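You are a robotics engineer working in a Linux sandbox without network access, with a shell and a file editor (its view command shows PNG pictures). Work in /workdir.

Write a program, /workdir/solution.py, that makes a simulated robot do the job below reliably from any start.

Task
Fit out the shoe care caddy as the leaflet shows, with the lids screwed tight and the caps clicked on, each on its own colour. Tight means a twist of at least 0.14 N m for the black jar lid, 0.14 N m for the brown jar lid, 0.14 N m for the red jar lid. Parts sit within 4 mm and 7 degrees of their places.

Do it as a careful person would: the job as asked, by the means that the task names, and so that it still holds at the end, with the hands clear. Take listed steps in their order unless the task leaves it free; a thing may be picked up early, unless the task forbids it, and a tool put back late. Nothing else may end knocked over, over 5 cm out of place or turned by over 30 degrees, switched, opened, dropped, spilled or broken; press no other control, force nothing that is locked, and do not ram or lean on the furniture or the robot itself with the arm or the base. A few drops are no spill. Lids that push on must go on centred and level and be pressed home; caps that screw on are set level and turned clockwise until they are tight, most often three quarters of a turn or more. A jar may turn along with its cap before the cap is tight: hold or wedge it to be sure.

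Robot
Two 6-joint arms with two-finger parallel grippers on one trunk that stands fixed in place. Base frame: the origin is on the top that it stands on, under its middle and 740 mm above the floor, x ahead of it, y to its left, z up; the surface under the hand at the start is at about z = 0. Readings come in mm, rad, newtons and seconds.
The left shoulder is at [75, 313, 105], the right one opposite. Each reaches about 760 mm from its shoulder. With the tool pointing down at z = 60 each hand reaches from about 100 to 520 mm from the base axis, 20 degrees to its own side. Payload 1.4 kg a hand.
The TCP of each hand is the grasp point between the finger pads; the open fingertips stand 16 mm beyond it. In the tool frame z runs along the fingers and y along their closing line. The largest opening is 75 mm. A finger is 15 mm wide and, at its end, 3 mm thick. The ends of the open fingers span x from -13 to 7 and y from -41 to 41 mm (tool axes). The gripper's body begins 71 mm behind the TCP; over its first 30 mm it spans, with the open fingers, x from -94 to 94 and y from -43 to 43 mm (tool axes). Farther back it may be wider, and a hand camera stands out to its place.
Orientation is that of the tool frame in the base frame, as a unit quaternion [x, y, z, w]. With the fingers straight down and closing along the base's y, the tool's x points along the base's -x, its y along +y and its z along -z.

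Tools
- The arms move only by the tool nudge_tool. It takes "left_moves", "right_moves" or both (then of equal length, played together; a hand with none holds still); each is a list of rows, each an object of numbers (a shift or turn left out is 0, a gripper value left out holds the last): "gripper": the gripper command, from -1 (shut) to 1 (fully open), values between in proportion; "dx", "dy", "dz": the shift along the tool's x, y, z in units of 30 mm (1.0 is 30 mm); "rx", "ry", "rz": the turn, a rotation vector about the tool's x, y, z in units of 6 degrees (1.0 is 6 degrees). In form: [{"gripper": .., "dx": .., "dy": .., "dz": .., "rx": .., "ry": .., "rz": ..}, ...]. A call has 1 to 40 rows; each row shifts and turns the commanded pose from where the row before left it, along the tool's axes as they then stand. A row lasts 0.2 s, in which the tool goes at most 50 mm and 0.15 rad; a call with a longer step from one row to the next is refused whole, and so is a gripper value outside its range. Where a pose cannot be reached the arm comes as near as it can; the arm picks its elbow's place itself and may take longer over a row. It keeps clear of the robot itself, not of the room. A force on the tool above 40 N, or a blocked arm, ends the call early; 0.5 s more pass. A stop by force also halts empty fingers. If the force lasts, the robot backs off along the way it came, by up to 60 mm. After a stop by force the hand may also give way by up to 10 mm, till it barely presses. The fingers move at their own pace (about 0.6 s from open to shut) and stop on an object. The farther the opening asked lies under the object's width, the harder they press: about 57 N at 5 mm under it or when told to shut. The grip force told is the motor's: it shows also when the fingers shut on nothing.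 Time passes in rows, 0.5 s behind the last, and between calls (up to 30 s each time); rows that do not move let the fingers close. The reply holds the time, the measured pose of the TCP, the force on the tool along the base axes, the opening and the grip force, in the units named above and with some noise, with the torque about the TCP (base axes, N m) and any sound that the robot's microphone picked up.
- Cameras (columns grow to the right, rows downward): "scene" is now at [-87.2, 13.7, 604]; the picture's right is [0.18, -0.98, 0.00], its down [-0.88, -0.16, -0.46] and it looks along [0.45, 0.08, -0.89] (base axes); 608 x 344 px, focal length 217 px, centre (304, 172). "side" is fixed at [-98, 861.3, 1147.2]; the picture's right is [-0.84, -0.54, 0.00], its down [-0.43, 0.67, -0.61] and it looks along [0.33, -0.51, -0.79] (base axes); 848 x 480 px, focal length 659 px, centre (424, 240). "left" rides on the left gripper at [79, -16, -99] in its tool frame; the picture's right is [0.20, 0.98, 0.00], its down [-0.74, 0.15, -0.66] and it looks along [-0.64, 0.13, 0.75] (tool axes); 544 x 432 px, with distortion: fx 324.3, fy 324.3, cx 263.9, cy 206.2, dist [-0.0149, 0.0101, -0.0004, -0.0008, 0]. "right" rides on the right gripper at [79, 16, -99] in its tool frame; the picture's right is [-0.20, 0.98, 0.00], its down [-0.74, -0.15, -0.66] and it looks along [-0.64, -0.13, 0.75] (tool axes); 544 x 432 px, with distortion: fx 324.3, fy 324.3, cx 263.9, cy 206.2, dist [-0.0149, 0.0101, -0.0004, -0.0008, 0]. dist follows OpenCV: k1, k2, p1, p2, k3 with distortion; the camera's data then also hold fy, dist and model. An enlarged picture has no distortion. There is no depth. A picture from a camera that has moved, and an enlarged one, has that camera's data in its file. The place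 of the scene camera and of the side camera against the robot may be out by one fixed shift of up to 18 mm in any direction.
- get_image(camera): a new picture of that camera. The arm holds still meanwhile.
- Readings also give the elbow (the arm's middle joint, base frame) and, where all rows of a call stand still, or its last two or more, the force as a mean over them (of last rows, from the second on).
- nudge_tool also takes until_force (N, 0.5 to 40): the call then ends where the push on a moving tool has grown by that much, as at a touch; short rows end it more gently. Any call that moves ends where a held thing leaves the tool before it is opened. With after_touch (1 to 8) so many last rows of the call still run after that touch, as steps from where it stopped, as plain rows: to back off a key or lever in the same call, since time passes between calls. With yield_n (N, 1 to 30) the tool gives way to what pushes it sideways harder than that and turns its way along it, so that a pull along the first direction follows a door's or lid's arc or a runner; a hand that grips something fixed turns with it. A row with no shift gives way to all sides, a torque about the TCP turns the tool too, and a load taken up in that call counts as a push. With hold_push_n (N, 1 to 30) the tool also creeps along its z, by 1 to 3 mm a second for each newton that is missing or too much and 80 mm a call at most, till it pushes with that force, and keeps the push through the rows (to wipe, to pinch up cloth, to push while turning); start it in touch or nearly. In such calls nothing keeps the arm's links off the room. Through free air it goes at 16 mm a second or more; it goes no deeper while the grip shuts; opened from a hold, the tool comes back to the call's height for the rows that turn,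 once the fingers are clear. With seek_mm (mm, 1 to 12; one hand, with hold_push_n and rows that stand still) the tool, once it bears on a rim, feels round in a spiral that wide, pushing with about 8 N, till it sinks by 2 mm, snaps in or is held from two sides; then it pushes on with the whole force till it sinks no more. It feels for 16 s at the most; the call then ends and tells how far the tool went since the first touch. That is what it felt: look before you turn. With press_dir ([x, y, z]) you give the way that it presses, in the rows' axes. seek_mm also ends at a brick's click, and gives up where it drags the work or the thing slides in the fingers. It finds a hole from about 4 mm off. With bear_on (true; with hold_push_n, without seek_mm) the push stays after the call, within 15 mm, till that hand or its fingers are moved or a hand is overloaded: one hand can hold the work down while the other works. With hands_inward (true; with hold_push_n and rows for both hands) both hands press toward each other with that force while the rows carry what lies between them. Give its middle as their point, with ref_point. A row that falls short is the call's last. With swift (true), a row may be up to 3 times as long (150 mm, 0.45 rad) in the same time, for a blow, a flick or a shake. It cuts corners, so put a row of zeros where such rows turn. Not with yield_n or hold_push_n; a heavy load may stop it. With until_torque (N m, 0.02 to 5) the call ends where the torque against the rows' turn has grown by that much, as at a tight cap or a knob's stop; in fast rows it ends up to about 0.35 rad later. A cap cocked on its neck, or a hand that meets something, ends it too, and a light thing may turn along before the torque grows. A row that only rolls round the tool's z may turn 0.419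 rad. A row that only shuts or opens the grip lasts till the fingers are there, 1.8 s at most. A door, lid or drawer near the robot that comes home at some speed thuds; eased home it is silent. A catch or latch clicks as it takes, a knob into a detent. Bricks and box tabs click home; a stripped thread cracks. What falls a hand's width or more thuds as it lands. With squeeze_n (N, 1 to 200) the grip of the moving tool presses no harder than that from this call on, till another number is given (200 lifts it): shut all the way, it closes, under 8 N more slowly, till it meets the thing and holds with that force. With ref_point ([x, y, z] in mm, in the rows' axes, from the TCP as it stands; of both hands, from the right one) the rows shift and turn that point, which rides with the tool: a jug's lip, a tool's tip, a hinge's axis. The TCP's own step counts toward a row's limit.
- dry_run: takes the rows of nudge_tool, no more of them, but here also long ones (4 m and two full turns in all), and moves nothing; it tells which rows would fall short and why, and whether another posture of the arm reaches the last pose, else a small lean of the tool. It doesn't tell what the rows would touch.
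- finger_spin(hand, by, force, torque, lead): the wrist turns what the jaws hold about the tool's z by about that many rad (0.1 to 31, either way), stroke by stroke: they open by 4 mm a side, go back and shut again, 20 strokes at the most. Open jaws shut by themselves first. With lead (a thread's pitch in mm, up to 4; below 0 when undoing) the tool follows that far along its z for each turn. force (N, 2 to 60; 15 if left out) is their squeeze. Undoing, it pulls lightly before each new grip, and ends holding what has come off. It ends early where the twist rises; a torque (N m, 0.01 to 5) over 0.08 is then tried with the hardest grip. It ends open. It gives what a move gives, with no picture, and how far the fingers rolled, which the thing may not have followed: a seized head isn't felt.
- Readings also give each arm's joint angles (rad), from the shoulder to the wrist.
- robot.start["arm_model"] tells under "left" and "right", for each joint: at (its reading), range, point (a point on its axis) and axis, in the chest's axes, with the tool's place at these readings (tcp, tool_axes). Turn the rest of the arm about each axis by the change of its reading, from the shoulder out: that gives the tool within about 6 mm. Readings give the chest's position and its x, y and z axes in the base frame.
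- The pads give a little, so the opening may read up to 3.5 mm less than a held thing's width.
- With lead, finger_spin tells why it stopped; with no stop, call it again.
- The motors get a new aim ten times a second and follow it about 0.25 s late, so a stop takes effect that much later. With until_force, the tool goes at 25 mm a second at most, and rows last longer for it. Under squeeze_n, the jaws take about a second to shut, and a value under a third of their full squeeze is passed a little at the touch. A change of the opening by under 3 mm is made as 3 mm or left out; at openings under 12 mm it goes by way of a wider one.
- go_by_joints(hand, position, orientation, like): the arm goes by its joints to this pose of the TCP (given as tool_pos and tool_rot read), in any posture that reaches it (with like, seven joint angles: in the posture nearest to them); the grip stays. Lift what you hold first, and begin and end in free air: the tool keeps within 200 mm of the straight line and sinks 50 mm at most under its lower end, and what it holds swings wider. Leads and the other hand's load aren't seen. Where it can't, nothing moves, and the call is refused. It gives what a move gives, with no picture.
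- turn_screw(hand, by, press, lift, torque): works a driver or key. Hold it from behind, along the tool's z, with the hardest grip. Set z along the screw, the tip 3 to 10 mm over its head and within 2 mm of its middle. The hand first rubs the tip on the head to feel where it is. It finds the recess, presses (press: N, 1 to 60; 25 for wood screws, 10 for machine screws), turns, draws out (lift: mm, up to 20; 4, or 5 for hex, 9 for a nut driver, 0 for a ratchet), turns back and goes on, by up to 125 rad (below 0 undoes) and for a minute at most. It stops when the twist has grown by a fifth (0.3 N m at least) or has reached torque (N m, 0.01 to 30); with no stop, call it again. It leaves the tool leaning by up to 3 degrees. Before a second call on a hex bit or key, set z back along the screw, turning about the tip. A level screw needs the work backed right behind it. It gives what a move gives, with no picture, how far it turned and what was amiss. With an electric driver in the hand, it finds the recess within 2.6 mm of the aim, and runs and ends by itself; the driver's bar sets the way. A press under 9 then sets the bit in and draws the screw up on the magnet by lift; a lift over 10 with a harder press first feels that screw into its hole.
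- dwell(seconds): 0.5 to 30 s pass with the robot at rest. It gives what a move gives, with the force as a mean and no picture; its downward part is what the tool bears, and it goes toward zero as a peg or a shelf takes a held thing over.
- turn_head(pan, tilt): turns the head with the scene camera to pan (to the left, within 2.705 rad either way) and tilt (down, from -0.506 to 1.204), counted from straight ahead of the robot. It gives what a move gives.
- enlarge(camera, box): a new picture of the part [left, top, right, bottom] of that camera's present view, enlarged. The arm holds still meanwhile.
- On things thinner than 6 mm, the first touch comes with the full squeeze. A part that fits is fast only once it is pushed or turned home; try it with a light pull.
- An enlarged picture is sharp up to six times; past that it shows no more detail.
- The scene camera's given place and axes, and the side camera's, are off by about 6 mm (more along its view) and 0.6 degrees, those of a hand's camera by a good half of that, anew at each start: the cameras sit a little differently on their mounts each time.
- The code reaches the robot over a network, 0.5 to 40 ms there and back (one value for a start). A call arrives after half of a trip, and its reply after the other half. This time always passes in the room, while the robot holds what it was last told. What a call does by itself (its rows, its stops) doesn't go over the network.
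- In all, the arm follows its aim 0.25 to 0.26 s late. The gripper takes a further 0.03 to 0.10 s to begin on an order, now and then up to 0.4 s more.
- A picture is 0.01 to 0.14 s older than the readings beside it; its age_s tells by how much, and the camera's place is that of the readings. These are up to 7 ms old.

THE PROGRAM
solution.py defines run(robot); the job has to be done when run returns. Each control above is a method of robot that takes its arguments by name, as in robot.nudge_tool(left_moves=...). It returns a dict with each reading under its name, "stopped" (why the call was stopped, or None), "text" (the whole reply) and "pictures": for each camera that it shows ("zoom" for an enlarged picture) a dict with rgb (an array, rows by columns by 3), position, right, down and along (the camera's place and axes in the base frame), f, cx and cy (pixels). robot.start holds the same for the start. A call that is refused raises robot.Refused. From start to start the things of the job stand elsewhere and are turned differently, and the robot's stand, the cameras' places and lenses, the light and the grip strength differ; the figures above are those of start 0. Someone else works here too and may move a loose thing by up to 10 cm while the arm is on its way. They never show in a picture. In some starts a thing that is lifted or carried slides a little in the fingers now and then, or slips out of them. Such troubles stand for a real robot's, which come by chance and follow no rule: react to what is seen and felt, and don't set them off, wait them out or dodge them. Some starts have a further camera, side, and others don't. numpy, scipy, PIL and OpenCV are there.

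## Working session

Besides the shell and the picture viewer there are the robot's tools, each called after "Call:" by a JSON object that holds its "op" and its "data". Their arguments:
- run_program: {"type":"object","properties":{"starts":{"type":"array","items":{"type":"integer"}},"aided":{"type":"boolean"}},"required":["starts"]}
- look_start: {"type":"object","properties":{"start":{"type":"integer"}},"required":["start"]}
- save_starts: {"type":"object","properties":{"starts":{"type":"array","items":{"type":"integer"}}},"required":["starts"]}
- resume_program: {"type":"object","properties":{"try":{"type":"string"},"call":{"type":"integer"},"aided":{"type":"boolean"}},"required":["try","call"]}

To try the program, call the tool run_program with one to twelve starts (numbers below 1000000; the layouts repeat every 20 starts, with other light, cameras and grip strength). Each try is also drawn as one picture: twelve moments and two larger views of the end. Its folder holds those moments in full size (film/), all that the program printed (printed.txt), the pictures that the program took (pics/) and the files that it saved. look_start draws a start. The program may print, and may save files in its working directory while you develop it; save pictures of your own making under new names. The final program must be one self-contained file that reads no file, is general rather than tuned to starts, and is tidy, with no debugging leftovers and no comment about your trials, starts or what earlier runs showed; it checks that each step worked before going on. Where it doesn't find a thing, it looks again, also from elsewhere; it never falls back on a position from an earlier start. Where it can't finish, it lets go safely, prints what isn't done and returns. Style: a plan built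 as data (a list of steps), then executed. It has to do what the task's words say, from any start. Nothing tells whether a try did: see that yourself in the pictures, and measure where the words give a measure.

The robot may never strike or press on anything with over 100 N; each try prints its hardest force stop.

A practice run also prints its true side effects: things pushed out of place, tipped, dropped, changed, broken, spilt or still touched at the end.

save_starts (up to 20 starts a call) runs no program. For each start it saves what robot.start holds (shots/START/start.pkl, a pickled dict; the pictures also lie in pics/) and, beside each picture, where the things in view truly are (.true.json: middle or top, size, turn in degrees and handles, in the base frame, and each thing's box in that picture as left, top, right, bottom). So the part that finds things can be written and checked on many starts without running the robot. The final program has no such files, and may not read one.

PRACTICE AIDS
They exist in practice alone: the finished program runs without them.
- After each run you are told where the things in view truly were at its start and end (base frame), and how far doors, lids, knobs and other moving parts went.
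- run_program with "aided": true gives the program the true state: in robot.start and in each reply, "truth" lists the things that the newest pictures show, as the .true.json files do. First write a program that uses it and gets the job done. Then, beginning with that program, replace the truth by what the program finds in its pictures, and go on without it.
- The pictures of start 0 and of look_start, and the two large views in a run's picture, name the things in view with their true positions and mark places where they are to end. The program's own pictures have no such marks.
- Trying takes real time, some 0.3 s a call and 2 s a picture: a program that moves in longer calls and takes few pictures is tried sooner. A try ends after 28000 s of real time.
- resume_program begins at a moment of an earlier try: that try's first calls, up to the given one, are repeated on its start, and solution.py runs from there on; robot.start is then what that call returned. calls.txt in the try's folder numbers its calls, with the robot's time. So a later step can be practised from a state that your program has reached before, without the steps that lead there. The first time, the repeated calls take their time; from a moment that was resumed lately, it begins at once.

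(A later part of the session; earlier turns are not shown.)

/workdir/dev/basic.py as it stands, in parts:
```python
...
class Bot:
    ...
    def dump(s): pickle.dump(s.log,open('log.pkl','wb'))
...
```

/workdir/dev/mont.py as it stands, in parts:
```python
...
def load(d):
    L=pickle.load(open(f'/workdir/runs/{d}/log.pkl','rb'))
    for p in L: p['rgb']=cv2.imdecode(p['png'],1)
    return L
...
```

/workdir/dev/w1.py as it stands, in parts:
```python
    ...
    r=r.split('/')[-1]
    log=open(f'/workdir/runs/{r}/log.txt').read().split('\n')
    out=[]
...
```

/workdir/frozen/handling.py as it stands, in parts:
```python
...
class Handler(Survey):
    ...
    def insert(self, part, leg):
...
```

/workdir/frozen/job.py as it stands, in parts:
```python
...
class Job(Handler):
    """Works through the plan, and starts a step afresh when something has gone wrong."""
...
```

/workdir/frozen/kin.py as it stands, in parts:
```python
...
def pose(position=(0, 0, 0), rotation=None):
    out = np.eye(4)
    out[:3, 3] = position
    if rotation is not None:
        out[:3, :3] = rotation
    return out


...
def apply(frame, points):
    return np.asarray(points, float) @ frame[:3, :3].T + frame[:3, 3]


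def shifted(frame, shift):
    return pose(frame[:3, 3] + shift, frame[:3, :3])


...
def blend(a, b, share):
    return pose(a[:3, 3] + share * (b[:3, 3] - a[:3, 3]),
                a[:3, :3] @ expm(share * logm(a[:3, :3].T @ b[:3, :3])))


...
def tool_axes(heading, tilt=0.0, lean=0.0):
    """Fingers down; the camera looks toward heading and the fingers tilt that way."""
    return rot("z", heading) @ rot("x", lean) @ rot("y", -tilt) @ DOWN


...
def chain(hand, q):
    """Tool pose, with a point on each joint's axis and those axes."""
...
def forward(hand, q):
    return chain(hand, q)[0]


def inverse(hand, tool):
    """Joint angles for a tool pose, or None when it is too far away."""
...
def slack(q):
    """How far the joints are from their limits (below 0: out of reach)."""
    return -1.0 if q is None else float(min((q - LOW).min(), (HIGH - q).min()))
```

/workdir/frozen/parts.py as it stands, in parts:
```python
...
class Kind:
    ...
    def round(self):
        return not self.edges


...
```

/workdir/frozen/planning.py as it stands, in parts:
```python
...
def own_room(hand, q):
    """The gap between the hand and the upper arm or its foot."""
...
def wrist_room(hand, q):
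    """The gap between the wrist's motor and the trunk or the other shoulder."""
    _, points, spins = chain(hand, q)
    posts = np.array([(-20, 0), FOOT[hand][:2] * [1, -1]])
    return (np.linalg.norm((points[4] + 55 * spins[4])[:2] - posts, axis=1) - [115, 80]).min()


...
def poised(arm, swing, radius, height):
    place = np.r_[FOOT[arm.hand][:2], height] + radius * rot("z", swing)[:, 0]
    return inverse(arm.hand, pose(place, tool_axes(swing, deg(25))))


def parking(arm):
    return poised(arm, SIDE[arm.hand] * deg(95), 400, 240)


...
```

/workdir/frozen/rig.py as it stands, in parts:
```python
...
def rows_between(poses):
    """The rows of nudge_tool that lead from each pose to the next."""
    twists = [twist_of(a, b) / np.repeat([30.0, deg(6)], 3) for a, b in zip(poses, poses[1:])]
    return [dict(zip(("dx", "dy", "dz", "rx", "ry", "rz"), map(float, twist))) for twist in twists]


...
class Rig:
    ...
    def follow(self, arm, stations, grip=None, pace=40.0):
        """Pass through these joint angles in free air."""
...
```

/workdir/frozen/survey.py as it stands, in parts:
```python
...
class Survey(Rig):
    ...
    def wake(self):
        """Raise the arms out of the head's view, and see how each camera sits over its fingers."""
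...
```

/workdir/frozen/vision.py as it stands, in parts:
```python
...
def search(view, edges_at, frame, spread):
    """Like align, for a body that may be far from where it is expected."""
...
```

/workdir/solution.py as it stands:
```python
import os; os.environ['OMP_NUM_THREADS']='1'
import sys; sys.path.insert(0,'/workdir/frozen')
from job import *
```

```bash
cd /workdir/runs; grep -h -o -E "row [0-9]+: the arm would [a-z' ]+" 0[34]*/log.txt | sed -E 's/row [0-9]+: //' | sort | uniq -c; grep -n "would meet" 0[234]*/log.txt | sed -E 's/ +/ /g' | awk -F: '{k=$1; if(c[k]++<2) print}' | sed -E 's/ F=.*out of reach, approached as far as the arm can//; s#/log.txt##' | cut -c1-210; head -c 1200 047_start58/calls.txt; sed -n 286,290p 047_start58/calls.txt | cut -c1-600; ls 047_start58
```

```text
      9 the arm would meet the other arm
     26 the arm would meet the robot's body
038_start16:791:#127 t=293.4 l nudge n=2 {'hold_push_n': 8, 'seek_mm': 6, 'press_dir': [0.6587806701797038, -0.02200621267442259, 0.75201313499254]} tool=[223.91 199.93 47.28]: row 1, 2 (row 1: the arm would me
038_start16:1144:#307 t=598.7 l nudge n=12 tool=[225.71 202.15 56.81]: row 4 (row 4: the arm would meet the robot's body; short by 0.0 mm and 0.07 rad)
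039_start5:863:#301 t=586.2 r nudge n=13 tool=[158.58 181.78 40.52]: row 10 (row 10: the arm would meet the robot's body; short by 4.0 mm and 0.07 rad)
039_start5:1018:#398 t=727.9 r nudge n=13 tool=[159.73 183.32 44.79]: row 10 (row 10: the arm would meet the robot's body; short by 3.0 mm and 0.052 rad)
042_start22:1809:#519 t=1324.1 l nudge n=6 tool=[145.16 126.31 83.03]: row 3 (row 3: the arm would meet the robot's body; short by 7.0 mm and 0.0 rad)
042_start22:1817:#522 t=1326.9 l nudge n=7 tool=[145.44 125.05 83.6 ]: row 4 (row 4: the arm would meet the robot's body; short by 4.0 mm and 0.0 rad)
042_start33:5323:#1694 t=4067.2 r nudge n=12 g=16.0 tool=[172.34 170.57 77.1 ]: row 11 (row 11: the arm would meet the robot's body; short by 11.0 mm and 0.0 rad)
042_start33:5614:#1762 t=4263.9 r nudge n=12 g=16.0 tool=[169.65 172.68 78.87]: row 11 (row 11: the arm would meet the other arm; short by 9.0 mm and 0.0 rad)
043_start45:1051:#325 t=579.5 l nudge n=2 tool=[162.67 187.37 55.04]: row 2 (row 2: the arm would meet the robot's body; short by 7.0 mm and 0.035 rad)
043_start53:1960:#743 t=1476.7 l nudge n=20 g=27.3 tool=[139.06 129.16 66.5 ]: row 17 (row 17: the arm would meet the robot's body; short by 3.0 mm and 0.052 rad)
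047_start50:888:#263 t=541.1 l nudge n=20 g=64.0 tool=[ 172.72 -264.98 67.83]: row 20 (row 20: the arm would meet the other arm; short by 5.0 mm and 0.0 rad)
047_start50:916:#278 t=598.1 l nudge n=23 g=64.0 tool=[ 172.89 -263. 65.21]: row 23 (row 23: the arm would meet the other arm; short by 7.0 mm and 0.0 rad)
047_start56:1158:#367 t=688.6 r nudge n=7 tool=[221.05 204.13 47.11]: row 3 (row 3: the arm would meet the robot's body; short by 6.0 mm and 0.017 rad)
047_start56:1161:#368 t=689.5 r nudge n=6 tool=[221.15 204.03 47.13]: row 2 (row 2: the arm would meet the robot's body; short by 6.0 mm and 0.017 rad)
047_start58:909:#288 t=543.6 r nudge n=6 tool=[230.87 244.61 42.22]: row 1 (row 1: the arm would meet the robot's body; short by 5.0 mm and 0.017 rad)
047_start58:912:#289 t=544.4 r nudge n=7 tool=[230.87 244.61 42.32]: row 1 (row 1: the arm would meet the robot's body; short by 4.0 mm and 0.017 rad)
047_start73:2077:#781 t=1479.5 l nudge n=2 tool=[255.06 355.3 100.71]: row 2 (row 2: the arm would meet the robot's body; short by 3.0 mm and 0.017 rad)
1 6.7 s nudge_tool
2 13.2 s nudge_tool
3 14.4 s turn_head
4 14.4 s get_image
5 15.3 s enlarge
6 20.4 s enlarge
7 34.0 s enlarge
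8 37.3 s enlarge
9 40.8 s enlarge
10 43.1 s enlarge
11 44.9 s enlarge
12 45.0 s enlarge
13 45.0 s enlarge
14 45.1 s enlarge
15 45.2 s enlarge
16 45.3 s enlarge
17 78.4 s nudge_tool
18 78.5 s get_image
19 82.0 s nudge_tool
20 82.1 s get_image
21 85.7 s nudge_tool
22 85.8 s get_image
23 92.0 s nudge_tool
24 97.7 s nudge_tool
25 97.7 s get_image
26 101.6 s nudge_tool
27 101.7 s get_image
28 104.8 s nudge_tool
29 104.8 s get_image
30 107.9 s nudge_tool
31 108.0 s get_image
32 111.5 s nudge_tool
33 111.5 s get_image
34 119.9 s nudge_tool
35 124.6 s nudge_tool
36 124.6 s get_image
37 127.1 s nudge_tool
38 127.1 s get_image
39 128.3 s nudge_tool
40 129.9 s nudge_tool
41 129.9 s get_image
42 136.7 s nudge_tool
43 136.7 s get_image
44 138.8 s nudge_tool
45 138.9 s get_image
46 139.0 s enlarge
47 140.7 s nudge_tool
48 142.5 s nudge_tool
49 144.2 s nudge_tool
50 146.0 s nudge_tool
51 147.8 s nudge_tool
52 149.5 s nudge_tool
53 150.5 s nudge_tool
54 151.4 s nudge_tool
55 153.6 s nudge_tool
56 153.6 s get_image
57 153.7 s enlarge
58 160.0 s nudge_tool
59 160.1 s get_im286 540.2 s nudge_tool
287 542.8 s nudge_tool
288 543.6 s nudge_tool
289 544.4 s nudge_tool
290 545.1 s nudge_tool
calls.txt
ck
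film
film.png
log.txt
pics
printed.txt
solution.py
spring.pkl
v
```

View /workdir/runs/047_start58/film.png

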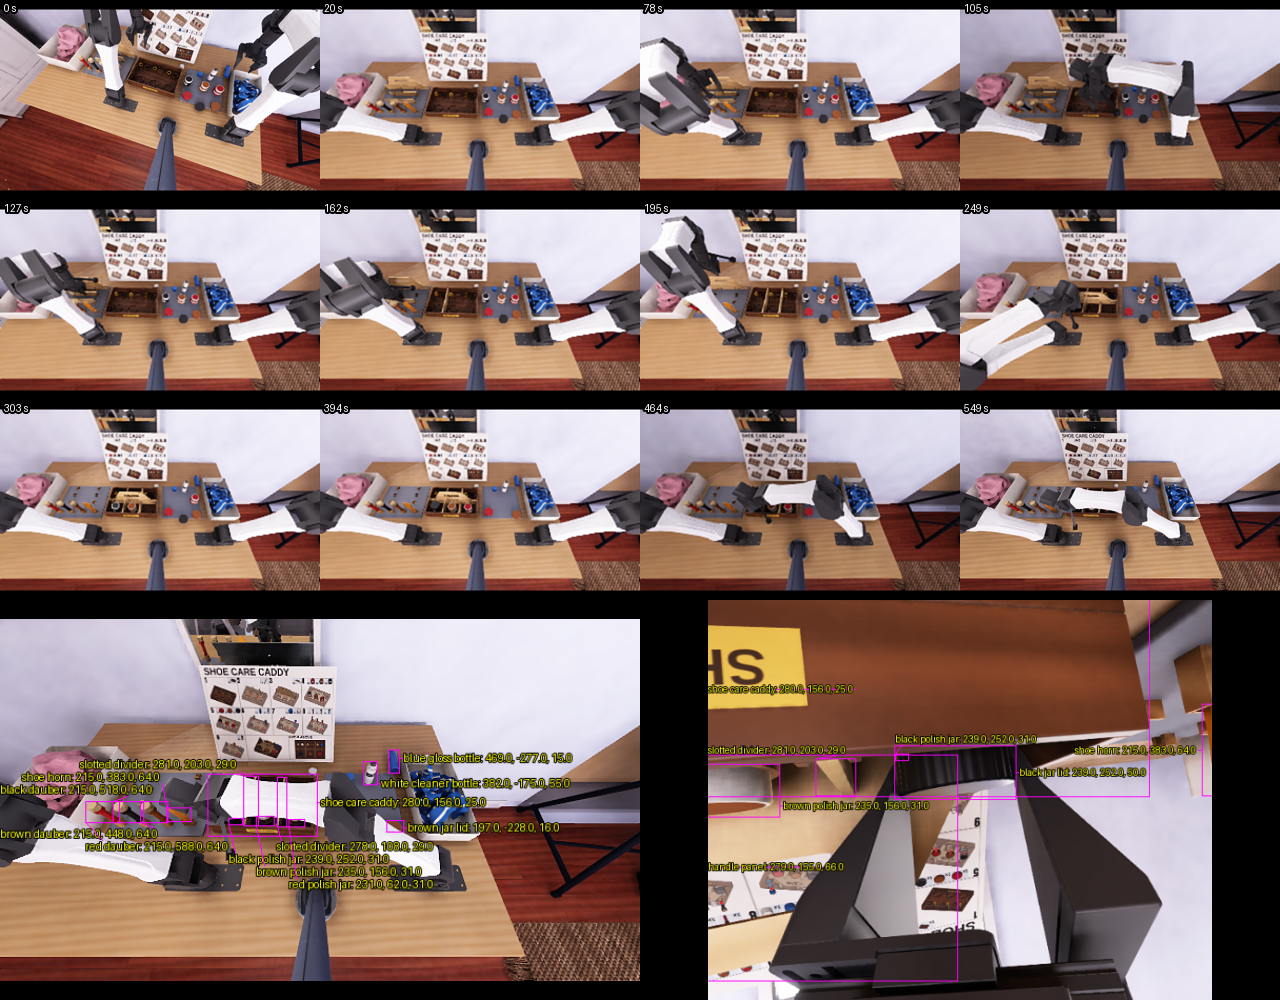

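```bash
cd /workdir/dev; grep -l dry_run *.py ../runs/*/solution.py | head; f=$(grep -l dry_run ../runs/*/solution.py | tail -1); echo $f; head -c 2500 $f; d=$(dirname $f); ls $d; head -c 1200 $d/printed.txt
```

```text
../runs/003_start1/solution.py
../runs/012_start12/solution.py
../runs/040_start12/solution.py
../runs/040_start12/solution.py
import os; os.environ['OMP_NUM_THREADS']='1'
import sys; sys.path.insert(0,'/workdir/dev')
from job import *
import pickle
def run(robot):
    s=Job(robot); L,R=s.arms; rng=np.random.default_rng(1); out=[]
    for arm in s.arms:
        rungs = Planner(None, []).ladder(arm, arm.q, arm.opening, None)[0]
        s.follow(arm, [*rungs[1:9], s.poised(arm, arm.q[0], 330, 240)])
    for trial in range(3):
        while True:
            T=pose([330,0,290],Rotation.random(random_state=rng).as_matrix()); q=inverse('left',T)
            if slack(q)>0.15 and awkwardness(L,q)<3 and T[2,2]<0.2: break
        s.follow(L,[q],grip=20)
        n=0
        while n<70:
            A=Rotation.random(random_state=rng).as_matrix(); goal=pose(L.reading[:3,3]+rng.normal(0,25,3),A)
            d=unit(-A[:,2]+rng.normal(0,0.4,3))
            line=[shifted(goal,d*k) for k in np.arange(180,-21,-8.)]
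            qs=[inverse('right',p) for p in line]
            if min(map(slack,qs))<0.05 or min(own_room('right',x) for x in qs)<15: continue
            if np.linalg.norm(apply(line[0],[-36,0,-54])-apply(L.reading,[-36,0,-54]))<200: continue
            lead=[forward('right',R.q+t*(qs[0]-R.q)) for t in np.linspace(0,1,9)[1:-1]]
            r=robot.dry_run(right_moves=rows_between([R.aimed,*lead,*line]))
            out.append((L.reading,L.q,lead+line,r['text'])); n+=1
            if n<4: print(r['text'][:300])
    pickle.dump(out,open('dry.pkl','wb'))
calls.txt
dry.pkl
film
film.png
log.txt
pics
printed.txt
solution.py
every row is in reach
every row is in reach
every row is in reach
every row is in reach
right hand would fall short: row 4, 5, 6, 7, 8, 9, 10, 11, 12, 13, 14, 15, 16, 17, 18, 19, 20, 21, 22, 23, 24, 25, 26, 27, 28, 29, 30, 31, 32, 33 (row 4: the arm would meet the other arm; short by 54.0 mm and 0.297 rad; no clear posture reaches the last pose from here; it does with the tool turned b
right hand would fall short: row 6, 7, 8, 9, 10, 11, 12, 13, 14, 15, 16, 17, 18, 19, 20, 21, 22, 23, 24, 25, 26, 27, 28, 29, 30, 31, 32, 33 (row 6: the arm would meet the other arm; short by 20.0 mm and 0.105 rad; no clear posture reaches the last pose from here; it does with the tool turned by [-0.
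every row is in reach
every row is in reach
every row is in reach
```

```bash
cat > /workdir/solution.py <<'F'
import os; os.environ['OMP_NUM_THREADS']='1'
import sys; sys.path.insert(0,'/workdir/dev')
from job import *
import pickle, time
def run(robot):
    s=Job(robot); L,R=s.arms; rng=np.random.default_rng(1); out=[]
    s.wake(); t0=time.time()
    for arm,swing,count in ((R,50,130),(L,-30,130)):
        s.follow(arm,[poised(arm,deg(swing),380,260)])
        n=0; tries=0
        while n<count and tries<200000 and time.time()-t0<330:
            tries+=1
            A=tool_axes(rng.uniform(-np.pi,np.pi),deg(rng.uniform(-20,60)),deg(rng.normal(0,5)))
            a=deg(rng.uniform(-110,40)); d=np.array([np.cos(a),np.sin(a),0])
            goal=pose(np.array([60,300,rng.uniform(15,110)])+d*rng.uniform(100,230),A)
            if rng.random()<0.35: d=UP
            line=[shifted(goal,d*k) for k in np.arange(130,-1,-5.)]
            cams=[apply(p,[79,-16*SIDE[arm.hand],-104]) for p in line]
            if cams[-1][2]<42: continue
            if min(np.linalg.norm((cams[-1]-[60,300,0])[:2]),np.linalg.norm((goal[:3,3]-[60,300,0])[:2]))>160: continue
            qs=[inverse(arm.hand,p) for p in line]
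            k=next((i for i,q in enumerate(qs) if slack(q)<0.04),len(qs))
            if k<20: continue
            line,qs=line[:k],qs[:k]
            if own_room(arm.hand,qs[0])<15: continue
            lead=[forward(arm.hand,arm.q+t*(qs[0]-arm.q)) for t in np.linspace(0,1,9)[1:-1]]
            r=robot.dry_run(**{arm.hand+'_moves':rows_between([arm.aimed,*lead,*line])})
            out.append((arm.hand,lead+line,r['text'])); n+=1
        print(arm.hand,n,tries,time.time()-t0)
        s.follow(arm,[parking(arm)])
    pickle.dump(out,open('dry.pkl','wb'))
F
```

```text
(no output)
```

Call:
{"op": "run_program", "data": {"starts": [12], "aided": true}}

```text
start 12: the program ran to its end; ended at 51 s after 268 calls; force stops 0; side effects: none; picture: runs/048_start12/film.png
truly, at the start (base frame, mm): shoe care caddy middle [330.0, 9.0, 25.0], turned -96.0 degrees; slotted divider middle [337.0, 333.0, 29.0], turned -90.0 degrees; slotted divider middle [282.0, 333.0, 29.0], turned -90.0 degrees; handle panel middle [392.0, 333.0, 66.0], turned -90.0 degrees; black dauber middle [215.0, 368.0, 64.0], turned -90.0 degrees; brown dauber middle [215.0, 298.0, 64.0], turned -90.0 degrees; red dauber middle [215.0, 438.0, 64.0], turned -90.0 degrees; shoe horn middle [215.0, 233.0, 64.0], turned -90.0 degrees; black polish jar middle [293.0, -210.0, 31.0], turned -90.0 degrees; brown polish jar middle [293.0, -293.0, 31.0], turned -90.0 degrees; red polish jar middle [280.0, -363.0, 31.0], turned 16.0 degrees; white cleaner bottle middle [378.0, -323.0, 55.0], turned -90.0 degrees; blue gloss bottle middle [374.0, -394.0, 55.0], turned 24.0 degrees; black jar lid middle [170.0, -284.0, 15.0], turned -80.0 degrees; brown jar lid middle [193.0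, -382.0, 16.0], turned -156.0 degrees; red jar lid middle [210.0, -210.0, 16.0], turned -90.0 degrees
truly, at the end (base frame, mm): shoe care caddy middle [330.0, 9.0, 25.0], turned -96.0 degrees; slotted divider middle [337.0, 333.0, 29.0], turned -90.0 degrees; slotted divider middle [282.0, 333.0, 29.0], turned -90.0 degrees; handle panel middle [392.0, 333.0, 66.0], turned -90.0 degrees; black dauber middle [215.0, 368.0, 64.0], turned -90.0 degrees; brown dauber middle [215.0, 298.0, 64.0], turned -90.0 degrees; red dauber middle [215.0, 438.0, 64.0], turned -90.0 degrees; shoe horn middle [215.0, 233.0, 64.0], turned -90.0 degrees; black polish jar middle [293.0, -210.0, 31.0], turned -90.0 degrees; brown polish jar middle [293.0, -293.0, 31.0], turned -90.0 degrees; red polish jar middle [280.0, -363.0, 31.0], turned 16.0 degrees; white cleaner bottle middle [378.0, -323.0, 55.0], turned -90.0 degrees; blue gloss bottle middle [374.0, -394.0, 55.0], turned 24.0 degrees; black jar lid middle [170.0, -284.0, 15.0], turned -80.0 degrees; brown jar lid middle [193.0, -382.0, 16.0], turned -156.0 degrees; red jar lid middle [210.0, -210.0, 16.0], turned -90.0 degrees
right 130 1580 75.18452191352844
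left 130 463 151.60243844985962
```

```bash
cd /workdir/dev; cat > w4.py <<'E'
from job import *
import pickle,glob,re
out=pickle.load(open(sorted(glob.glob('/workdir/runs/*/dry.pkl'))[-1],'rb'))
rows=[]
for hand,line,text in out:
    m=re.search(r'fall short: row (\d+)[^(]*\(row \d+: ([^;]*);',text)
    k=int(m[1])-1 if m else None
    if k is None: rows.append((hand,'ok',line[-1])); continue
    if k<8: continue
    rows.append((hand,m[2][-9:],blend(line[k-1],line[k],0.5)))
from collections import Counter
print(Counter((h,w) for h,w,_ in rows))
pickle.dump(rows,open('/workdir/dev/dry_rows.pkl','wb'))
for h in ('right','left'):
  R=[]
  for hand,w,p in rows:
    if hand!=h or w=='ok': continue
    q=inverse(hand,p); c=apply(p,[79,-16*SIDE[hand],-119])-[60,300,0]; b=apply(p,[-36,0,-54])-[60,300,0]; t=p[:3,3]-[60,300,0]
    R.append((np.hypot(*c[:2]),f"{w} cam {c.round()} r{np.hypot(*c[:2]):.0f} body {b.round()} r{np.hypot(*b[:2]):.0f} tcp r{np.hypot(*t[:2]):.0f} own {own_room(hand,q):.0f} wr {wrist_room(hand,q):.0f}"))
  print(h); R.sort()
  for _,l in R[::max(1,len(R)//36)]: print(l)
E
OMP_NUM_THREADS=1 python w4.py
```

```text
Counter({('right', 'ok'): 68, ('left', 'ok'): 68, ('left', "ot's body"): 47, ('right', "ot's body"): 25})
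right
ot's body cam [-33. -98. 160.] r103 body [  77. -132.   93.] r153 tcp r134 own 192 wr 44
ot's body cam [   8. -118.   82.] r118 body [ 118. -188.  106.] r222 tcp r227 own 187 wr 48
ot's body cam [  42. -111.   56.] r118 body [128. -29. 117.] r132 tcp r147 own 303 wr 14
ot's body cam [  48. -109.   67.] r119 body [155. -42. 109.] r160 tcp r162 own 302 wr 52
ot's body cam [  24. -127.   72.] r129 body [ 146. -121.  125.] r190 tcp r204 own 253 wr 32
ot's body cam [ -25. -169.  134.] r171 body [  88. -101.  120.] r133 tcp r128 own 231 wr 26
ot's body cam [ -14. -192.  122.] r192 body [  91. -113.  100.] r145 tcp r145 own 220 wr 37
ot's body cam [  -9. -205.  107.] r205 body [ 66. -99. 138.] r119 tcp r110 own 267 wr 52
ot's body cam [ -34. -213.  171.] r216 body [  51. -127.  117.] r136 tcp r147 own 167 wr 28
ot's body cam [  65. -209.  148.] r219 body [ 75. -77. 142.] r108 tcp r116 own 180 wr 27
ot's body cam [  83. -216.  151.] r231 body [ 60. -92. 107.] r110 tcp r132 own 99 wr 20
ot's body cam [  92. -213.  164.] r232 body [ -11. -139.  124.] r139 tcp r147 own 202 wr 18
ot's body cam [ 139. -190.  130.] r235 body [  11. -153.  133.] r154 tcp r153 own 208 wr 49
ot's body cam [  45. -232.   52.] r236 body [  82. -112.   99.] r139 tcp r130 own 273 wr 89
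ot's body cam [ -66. -236.   93.] r245 body [ -19. -119.  136.] r120 tcp r104 own 266 wr 32
ot's body cam [ -56. -240.  138.] r247 body [  38. -147.  126.] r151 tcp r151 own 231 wr 59
ot's body cam [ -18. -247.  116.] r247 body [  54. -136.  100.] r147 tcp r156 own 212 wr 44
ot's body cam [ 158. -190.   60.] r247 body [ 94. -82. 104.] r125 tcp r108 own 281 wr 106
ot's body cam [   4. -254.  125.] r254 body [  37. -125.  118.] r130 tcp r134 own 210 wr 52
ot's body cam [ -64. -266.  160.] r274 body [  -4. -148.  162.] r148 tcp r153 own 207 wr 50
ot's body cam [-133. -242.  186.] r276 body [ -34. -175.  244.] r178 tcp r158 own 252 wr -4
ot's body cam [ -71. -324.  188.] r331 body [ -28. -202.  154.] r204 tcp r227 own 152 wr 23
ot's body cam [ -69. -334.  145.] r341 body [ -26. -209.  161.] r210 tcp r207 own 185 wr -29
ot's body cam [-100. -332.  196.] r346 body [   2. -262.  145.] r262 tcp r276 own 186 wr 1
ot's body cam [ -57. -351.   87.] r356 body [  18. -241.   93.] r242 tcp r241 own 171 wr -18
left
ot's body cam [ 13.   4. 182.] r14 body [  37. -110.  246.] r116 tcp r142 own -3 wr 193
ot's body cam [-11.  16. 188.] r20 body [ 90. -58. 234.] r107 tcp r124 own -4 wr 237
ot's body cam [  2. -23. 186.] r23 body [109. -98. 209.] r147 tcp r154 own 1 wr 159
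ot's body cam [  5. -23. 178.] r24 body [  50. -132.  240.] r141 tcp r167 own 1 wr 150
ot's body cam [ 16.  29. 173.] r34 body [135.  10. 230.] r135 tcp r157 own -1 wr 286
ot's body cam [ 11. -45. 180.] r46 body [  55. -169.  163.] r178 tcp r165 own -0 wr 70
ot's body cam [ 38.  31. 180.] r49 body [108. -81. 171.] r135 tcp r126 own 4 wr 211
ot's body cam [  7.  50. 186.] r50 body [127.  81. 137.] r150 tcp r125 own -0 wr 362
ot's body cam [ 20. -47. 155.] r51 body [148. -16. 139.] r149 tcp r138 own -7 wr 254
ot's body cam [-30. -51. 144.] r59 body [   5. -172.  185.] r172 tcp r191 own -6 wr 85
ot's body cam [ 59. -15. 180.] r61 body [ 136. -110.  127.] r175 tcp r148 own 2 wr 179
ot's body cam [ 61.   3. 158.] r61 body [  24. -124.  147.] r126 tcp r119 own 2 wr 98
ot's body cam [ 61. -14. 152.] r63 body [  11. -131.  188.] r132 tcp r142 own 2 wr 133
ot's body cam [ 54.  42. 149.] r69 body [152. -34. 198.] r155 tcp r168 own 1 wr 308
ot's body cam [ 70. -11. 150.] r71 body [202. -22. 146.] r203 tcp r197 own 1 wr 291
ot's body cam [-52. -52. 115.] r73 body [  43. -146.  118.] r152 tcp r147 own -3 wr 49
ot's body cam [ 68.  31. 139.] r75 body [194.  -4. 164.] r194 tcp r201 own -0 wr 301
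ot's body cam [ 74.  14. 150.] r75 body [158. -68.  89.] r172 tcp r141 own 2 wr 253
ot's body cam [ 73. -20. 165.] r76 body [184. -59. 102.] r193 tcp r158 own 3 wr 277
ot's body cam [ 15.  74. 106.] r76 body [130.   8. 115.] r130 tcp r130 own -0 wr 306
ot's body cam [ -9. -76. 142.] r77 body [  55. -192.  157.] r200 tcp r201 own 3 wr 48
ot's body cam [  8. -77.  99.] r77 body [  75. -176.  158.] r191 tcp r216 own -7 wr 107
ot's body cam [59. 50. 87.] r77 body [163. 111. 144.] r197 tcp r220 own -6 wr 321
ot's body cam [ 36. -68. 109.] r77 body [156. -36. 158.] r160 tcp r178 own -5 wr 183
ot's body cam [69. 36. 86.] r77 body [166. -47. 121.] r173 tcp r181 own -4 wr 297
ot's body cam [ 64. -45. 102.] r78 body [ 156. -131.  145.] r204 tcp r220 own -7 wr 191
ot's body cam [ 27. -75. 111.] r80 body [ 153. -118.  113.] r193 tcp r189 own -3 wr 163
ot's body cam [73. 34. 89.] r80 body [203.  61.  89.] r212 tcp r206 own -3 wr 368
ot's body cam [ 80.  13. 136.] r81 body [181. -51.  78.] r188 tcp r155 own 2 wr 294
ot's body cam [66. 48. 98.] r82 body [191.   2. 104.] r191 tcp r190 own -1 wr 314
ot's body cam [ 85.  -8. 110.] r85 body [ 132. -127.  144.] r184 tcp r193 own 1 wr 215
ot's body cam [ 41. -83. 103.] r93 body [120.  17. 140.] r121 tcp r140 own -2 wr 197
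ot's body cam [ 78.  52. 159.] r94 body [133. -52.  98.] r143 tcp r122 own 12 wr 236
ot's body cam [ 97.  24. 210.] r100 body [ 79. -95. 154.] r123 tcp r112 own 2 wr 134
ot's body cam [-80. -68.  55.] r105 body [  33. -119.  103.] r124 tcp r136 own -2 wr 55
ot's body cam [  38. -111.   97.] r117 body [134. -19.  97.] r135 tcp r134 own 5 wr 205
ot's body cam [ 78.  92. 211.] r121 body [126.  20. 109.] r127 tcp r116 own -4 wr 289
ot's body cam [ 66. 103.  95.] r123 body [135. -10. 104.] r136 tcp r141 own 5 wr 309
ot's body cam [114.  82. 156.] r140 body [127. -17.  69.] r129 tcp r129 own 3 wr 236
ot's body cam [142.   6.  94.] r142 body [  80. -111.   97.] r137 tcp r133 own 7 wr 196
ot's body cam [  78. -121.  186.] r144 body [127. -41.  92.] r134 tcp r141 own 4 wr 286
ot's body cam [ 129. -109.  122.] r169 body [129.  25. 125.] r131 tcp r124 own 3 wr 261
ot's body cam [169. -33. 155.] r172 body [114.  64.  83.] r131 tcp r133 own 1 wr 355
ot's body cam [186.  28. 154.] r188 body [110. -70. 106.] r131 tcp r143 own -1 wr 205
ot's body cam [  62. -229.  184.] r237 body [  27. -332.  108.] r333 tcp r305 own 119 wr 13
ot's body cam [ 113. -209.   85.] r238 body [  40. -320.   93.] r323 tcp r320 own 154 wr 62
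ot's body cam [ -34. -298.  148.] r300 body [  83. -243.  119.] r257 tcp r264 own 125 wr 32
```

```bash
cd /workdir/dev; cat > w5.py <<'E'
from job import *
import pickle,glob,re
out=pickle.load(open(sorted(glob.glob('/workdir/runs/*/dry.pkl'))[-1],'rb'))
ok=[];bad=[]
for hand,line,text in out:
    m=re.search(r'fall short: row (\d+)[^(]*\(row \d+: ([^;]*);',text)
    k=int(m[1])-1 if m else len(line)
    ok+=[(hand,p) for p in line[:k]]
    if m and k>0: bad.append((hand,line[k],k))
def balls(hand,p):
    q=inverse(hand,p); tool,pts,sp=chain(hand,q); s=SIDE[hand]
    B={'cam':apply(p,[79,-16*s,-119]),'lens':apply(p,[79,-16*s,-99]),'body':apply(p,[-36,0,-54]),'body2':apply(p,[-44,0,-83]),'wrist':pts[4],'motor':pts[4]+55*sp[4],'motor-':pts[4]-55*sp[4],'knuckle':pts[3],'elbow':pts[2],'fore':(pts[2]+pts[3])/2,'upper':(pts[1]+pts[2])/2,'tcp':p[:3,3]}
    return B
def seg(b,a,c):
    a,c=np.array(a,float),np.array(c,float); t=np.clip((b-a)@(c-a)/((c-a)@(c-a)),0,1); return np.linalg.norm(b-a-t*(c-a))
def boxd(b,lo,hi): return np.linalg.norm(np.maximum(np.maximum(np.array(lo)-b,b-np.array(hi)),0))
OB={'col':lambda b:seg(b,(60,300,0),(60,300,105)),'plate':lambda b:boxd(b,(15,195,0),(105,405,10)),'trunk':lambda b:seg(b,(-20,0,0),(-20,0,300)),'bar':lambda b:seg(b,(60,220,10),(60,380,10))}
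def feat(hand,p): return {(n,o):f(b) for n,b in balls(hand,p).items() for o,f in OB.items()}
F=[feat(h,p) for h,p in ok if h=='right']; FL=[feat(h,p) for h,p in ok if h=='left']
lim={k:min(f[k] for f in F) for k in F[0]}; limL={k:min(f[k] for f in FL) for k in F[0]}
print({k:(round(v),round(limL[k])) for k,v in lim.items() if v<200})
for h,p,k in bad:
    if h!='right' or k<8: continue
    f=feat(h,p); e=sorted((f[k]-min(lim[k],limL[k]),k) for k in f)[:3]; e2=sorted((f[k]-lim[k],k) for k in f)[:2]
    print(p[:3,3].round(),[(round(a),k,round(f[k])) for a,k in e],'|',[(round(a),k) for a,k in e2])
for r in ('047_start56','047_start58'):
    f=open(f'/workdir/runs/{r}/spring.pkl','rb'); L=[]
    while True:
        try: L.append(pickle.load(f))
        except EOFError: break
    for hand,qc,qa,Fo,M in L[-12:-7]+L[-1:]:
        for nm,q in (('cmd',qc),('act',qa)):
            f=feat(hand,forward(hand,q)); e=sorted((f[k]-min(lim[k],limL[k]),k) for k in f)[:3]
            print(r[4:],nm,(balls(hand,forward(hand,q))['cam']-[60,300,0]).round(),[(round(a),k,round(f[k])) for a,k in e])
E
OMP_NUM_THREADS=1 python w5.py
```

```text
{('cam', 'col'): (61, 72), ('cam', 'plate'): (46, 48), ('cam', 'trunk'): (21, 31), ('cam', 'bar'): (71, 83), ('lens', 'col'): (63, 64), ('lens', 'plate'): (37, 33), ('lens', 'trunk'): (25, 26), ('lens', 'bar'): (68, 68), ('body', 'col'): (103, 126), ('body', 'plate'): (83, 92), ('body', 'trunk'): (77, 71), ('body', 'bar'): (103, 107), ('body2', 'col'): (109, 118), ('body2', 'plate'): (111, 110), ('body2', 'trunk'): (73, 73), ('body2', 'bar'): (124, 123), ('wrist', 'col'): (143, 119), ('wrist', 'plate'): (172, 170), ('wrist', 'trunk'): (43, 52), ('wrist', 'bar'): (189, 174), ('motor', 'col'): (124, 167), ('motor', 'plate'): (177, 177), ('motor', 'trunk'):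 (61, 42), ('motor', 'bar'): (183, 192), ('motor-', 'col'): (149, 80), ('motor-', 'plate'): (136, 145), ('motor-', 'trunk'): (21, 83), ('motor-', 'bar'): (156, 148), ('knuckle', 'trunk'): (55, 93), ('elbow', 'trunk'): (108, 186), ('fore', 'trunk'): (58, 101), ('upper', 'trunk'): (191, 239), ('tcp', 'col'): (103, 107), ('tcp', 'plate'): (39, 39), ('tcp', 'trunk'): (57, 78), ('tcp', 'bar'): (71, 77)}
[142. 233.  41.] [(3, ('tcp', 'col'), 106), (9, ('tcp', 'plate'), 48), (17, ('tcp', 'bar'), 88)] | [(3, ('tcp', 'col')), (9, ('tcp', 'plate'))]
[ 85. 151.  60.] [(18, ('tcp', 'bar'), 89), (27, ('tcp', 'plate'), 67), (34, ('body', 'bar'), 137)] | [(18, ('tcp', 'bar')), (27, ('tcp', 'plate'))]
[117. 184.  48.] [(2, ('upper', 'trunk'), 193), (2, ('tcp', 'plate'), 42), (3, ('body2', 'col'), 112)] | [(2, ('upper', 'trunk')), (2, ('tcp', 'plate'))]
[137. 217.  78.] [(8, ('body', 'col'), 112), (10, ('tcp', 'col'), 113), (19, ('body2', 'col'), 127)] | [(8, ('body', 'col')), (10, ('tcp', 'col'))]
[125. 214.  74.] [(5, ('tcp', 'col'), 108), (18, ('body', 'col'), 121), (20, ('tcp', 'bar'), 91)] | [(5, ('tcp', 'col')), (18, ('body', 'col'))]
[ 85. 158.  60.] [(12, ('tcp', 'bar'), 84), (21, ('upper', 'trunk'), 211), (23, ('body', 'bar'), 126)] | [(12, ('tcp', 'bar')), (21, ('upper', 'trunk'))]
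[100. 175.  40.] [(-4, ('tcp', 'bar'), 67), (-3, ('tcp', 'plate'), 36), (10, ('body', 'plate'), 93)] | [(-4, ('tcp', 'bar')), (-3, ('tcp', 'plate'))]
[137. 180.  37.] [(5, ('tcp', 'plate'), 45), (18, ('body2', 'plate'), 128), (18, ('body', 'plate'), 101)] | [(5, ('tcp', 'plate')), (17, ('body2', 'plate'))]
[108. 155.  36.] [(9, ('tcp', 'plate'), 48), (12, ('body', 'plate'), 95), (14, ('body2', 'plate'), 124)] | [(9, ('tcp', 'plate')), (12, ('body', 'plate'))]
[32. 98. 96.] [(-2, ('lens', 'trunk'), 23), (-1, ('knuckle', 'trunk'), 54), (12, ('cam', 'trunk'), 33)] | [(-2, ('lens', 'trunk')), (-1, ('knuckle', 'trunk'))]
[ 73. 156.  64.] [(13, ('tcp', 'bar'), 84), (21, ('upper', 'trunk'), 212), (22, ('fore', 'trunk'), 80)] | [(13, ('tcp', 'bar')), (21, ('upper', 'trunk'))]
[186. 114.  42.] [(-1, ('motor', 'plate'), 176), (4, ('lens', 'bar'), 72), (5, ('motor', 'bar'), 188)] | [(-1, ('motor', 'plate')), (3, ('lens', 'bar'))]
[ 57. 147.  94.] [(16, ('cam', 'trunk'), 37), (22, ('lens', 'trunk'), 47), (33, ('fore', 'trunk'), 91)] | [(16, ('cam', 'trunk')), (22, ('lens', 'trunk'))]
[ 43. 198.  70.] [(-5, ('tcp', 'bar'), 67), (1, ('tcp', 'col'), 104), (15, ('knuckle', 'trunk'), 70)] | [(-5, ('tcp', 'bar')), (1, ('tcp', 'col'))]
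[218. 278.  47.] [(5, ('lens', 'bar'), 72), (7, ('cam', 'bar'), 78), (10, ('cam', 'plate'), 57)] | [(4, ('lens', 'bar')), (7, ('cam', 'bar'))]
[33. 77. 94.] [(-4, ('lens', 'trunk'), 21), (2, ('cam', 'trunk'), 23), (32, ('fore', 'trunk'), 90)] | [(-4, ('lens', 'trunk')), (2, ('cam', 'trunk'))]
[73. 62. 28.] [(22, ('lens', 'trunk'), 47), (29, ('knuckle', 'trunk'), 84), (32, ('cam', 'trunk'), 54)] | [(22, ('lens', 'trunk')), (29, ('knuckle', 'trunk'))]
[ 87. 172.  54.] [(0, ('tcp', 'bar'), 71), (11, ('tcp', 'plate'), 50), (19, ('body', 'bar'), 121)] | [(0, ('tcp', 'bar')), (11, ('tcp', 'plate'))]
[ 42. 143. 182.] [(0, ('motor-', 'trunk'), 21), (20, ('knuckle', 'trunk'), 75), (24, ('wrist', 'trunk'), 67)] | [(0, ('motor-', 'trunk')), (20, ('knuckle', 'trunk'))]
[136. 197.  54.] [(15, ('tcp', 'plate'), 54), (20, ('tcp', 'bar'), 91), (25, ('upper', 'trunk'), 215)] | [(15, ('tcp', 'plate')), (20, ('tcp', 'bar'))]
[225. 185.  64.] [(8, ('lens', 'bar'), 76), (9, ('cam', 'bar'), 80), (19, ('cam', 'plate'), 66)] | [(8, ('lens', 'bar')), (9, ('cam', 'bar'))]
[204. 288.  57.] [(-3, ('lens', 'bar'), 64), (-3, ('cam', 'bar'), 68), (-1, ('motor-', 'plate'), 136)] | [(-4, ('lens', 'bar')), (-3, ('cam', 'bar'))]
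[ 75. 151.  68.] [(20, ('tcp', 'bar'), 91), (28, ('upper', 'trunk'), 219), (34, ('tcp', 'plate'), 73)] | [(20, ('tcp', 'bar')), (28, ('upper', 'trunk'))]
[35. 28. 87.] [(5, ('tcp', 'trunk'), 62), (7, ('lens', 'trunk'), 32), (14, ('cam', 'trunk'), 35)] | [(5, ('tcp', 'trunk')), (7, ('lens', 'trunk'))]
[147. 206.  36.] [(9, ('body2', 'plate'), 119), (10, ('tcp', 'plate'), 49), (13, ('body', 'plate'), 95)] | [(8, ('body2', 'plate')), (10, ('tcp', 'plate'))]
start56 cmd [ -21. -154.   67.] [(-3, ('wrist', 'plate'), 167), (-1, ('body2', 'plate'), 109), (4, ('motor', 'plate'), 181)]
start56 act [   6. -120.   82.] [(3, ('lens', 'bar'), 71), (12, ('cam', 'bar'), 83), (25, ('upper', 'trunk'), 215)]
start56 cmd [   9. -114.   91.] [(10, ('lens', 'bar'), 78), (17, ('cam', 'bar'), 89), (26, ('upper', 'trunk'), 216)]
start56 act [   7. -115.   91.] [(10, ('lens', 'bar'), 78), (17, ('cam', 'bar'), 89), (26, ('upper', 'trunk'), 217)]
start56 cmd [  27. -232.   65.] [(16, ('body2', 'plate'), 127), (17, ('wrist', 'plate'), 187), (26, ('motor', 'plate'), 202)]
start56 act [  42. -187.   79.] [(38, ('wrist', 'plate'), 208), (45, ('knuckle', 'plate'), 272), (48, ('upper', 'trunk'), 239)]
start56 cmd [  27. -235.   61.] [(12, ('wrist', 'plate'), 182), (12, ('body2', 'plate'), 123), (19, ('motor', 'plate'), 196)]
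start56 act [  43. -188.   78.] [(37, ('wrist', 'plate'), 207), (44, ('knuckle', 'plate'), 271), (48, ('upper', 'trunk'), 239)]
start56 cmd [ -16. -142.   67.] [(0, ('wrist', 'plate'), 170), (3, ('lens', 'bar'), 70), (5, ('body2', 'plate'), 116)]
start56 act [   6. -119.   84.] [(4, ('lens', 'bar'), 71), (13, ('cam', 'bar'), 84), (25, ('upper', 'trunk'), 215)]
start56 cmd [   6. -116.   88.] [(6, ('lens', 'bar'), 74), (15, ('cam', 'bar'), 86), (25, ('upper', 'trunk'), 215)]
start56 act [   6. -116.   88.] [(6, ('lens', 'bar'), 74), (15, ('cam', 'bar'), 86), (25, ('upper', 'trunk'), 215)]
start58 cmd [ 43. -92.  96.] [(8, ('upper', 'trunk'), 199), (23, ('lens', 'bar'), 91), (26, ('cam', 'bar'), 97)]
start58 act [ 44. -92.  95.] [(9, ('upper', 'trunk'), 200), (23, ('lens', 'bar'), 91), (25, ('cam', 'bar'), 97)]
start58 cmd [  74. -199.   71.] [(13, ('wrist', 'plate'), 184), (20, ('knuckle', 'plate'), 247), (29, ('upper', 'trunk'), 219)]
start58 act [  84. -161.   83.] [(31, ('upper', 'trunk'), 222), (37, ('knuckle', 'plate'), 264), (38, ('wrist', 'plate'), 208)]
start58 cmd [  72. -198.   70.] [(11, ('wrist', 'plate'), 182), (18, ('knuckle', 'plate'), 245), (28, ('upper', 'trunk'), 219)]
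start58 act [  84. -161.   82.] [(31, ('upper', 'trunk'), 222), (36, ('knuckle', 'plate'), 264), (38, ('wrist', 'plate'), 208)]
start58 cmd [  30. -117.   71.] [(0, ('lens', 'bar'), 68), (6, ('wrist', 'plate'), 176), (6, ('cam', 'bar'), 77)]
start58 act [ 45. -99.  85.] [(10, ('upper', 'trunk'), 200), (16, ('lens', 'bar'), 84), (18, ('cam', 'bar'), 89)]
start58 cmd [ 43. -91.  96.] [(8, ('upper', 'trunk'), 199), (23, ('lens', 'bar'), 90), (25, ('cam', 'bar'), 96)]
start58 act [ 45. -99.  85.] [(10, ('upper', 'trunk'), 200), (16, ('lens', 'bar'), 84), (18, ('cam', 'bar'), 89)]
start58 cmd [ 45. -99.  85.] [(10, ('upper', 'trunk'), 200), (16, ('lens', 'bar'), 84), (18, ('cam', 'bar'), 89)]
start58 act [ 45. -99.  85.] [(10, ('upper', 'trunk'), 200), (16, ('lens', 'bar'), 84), (18, ('cam', 'bar'), 89)]
```

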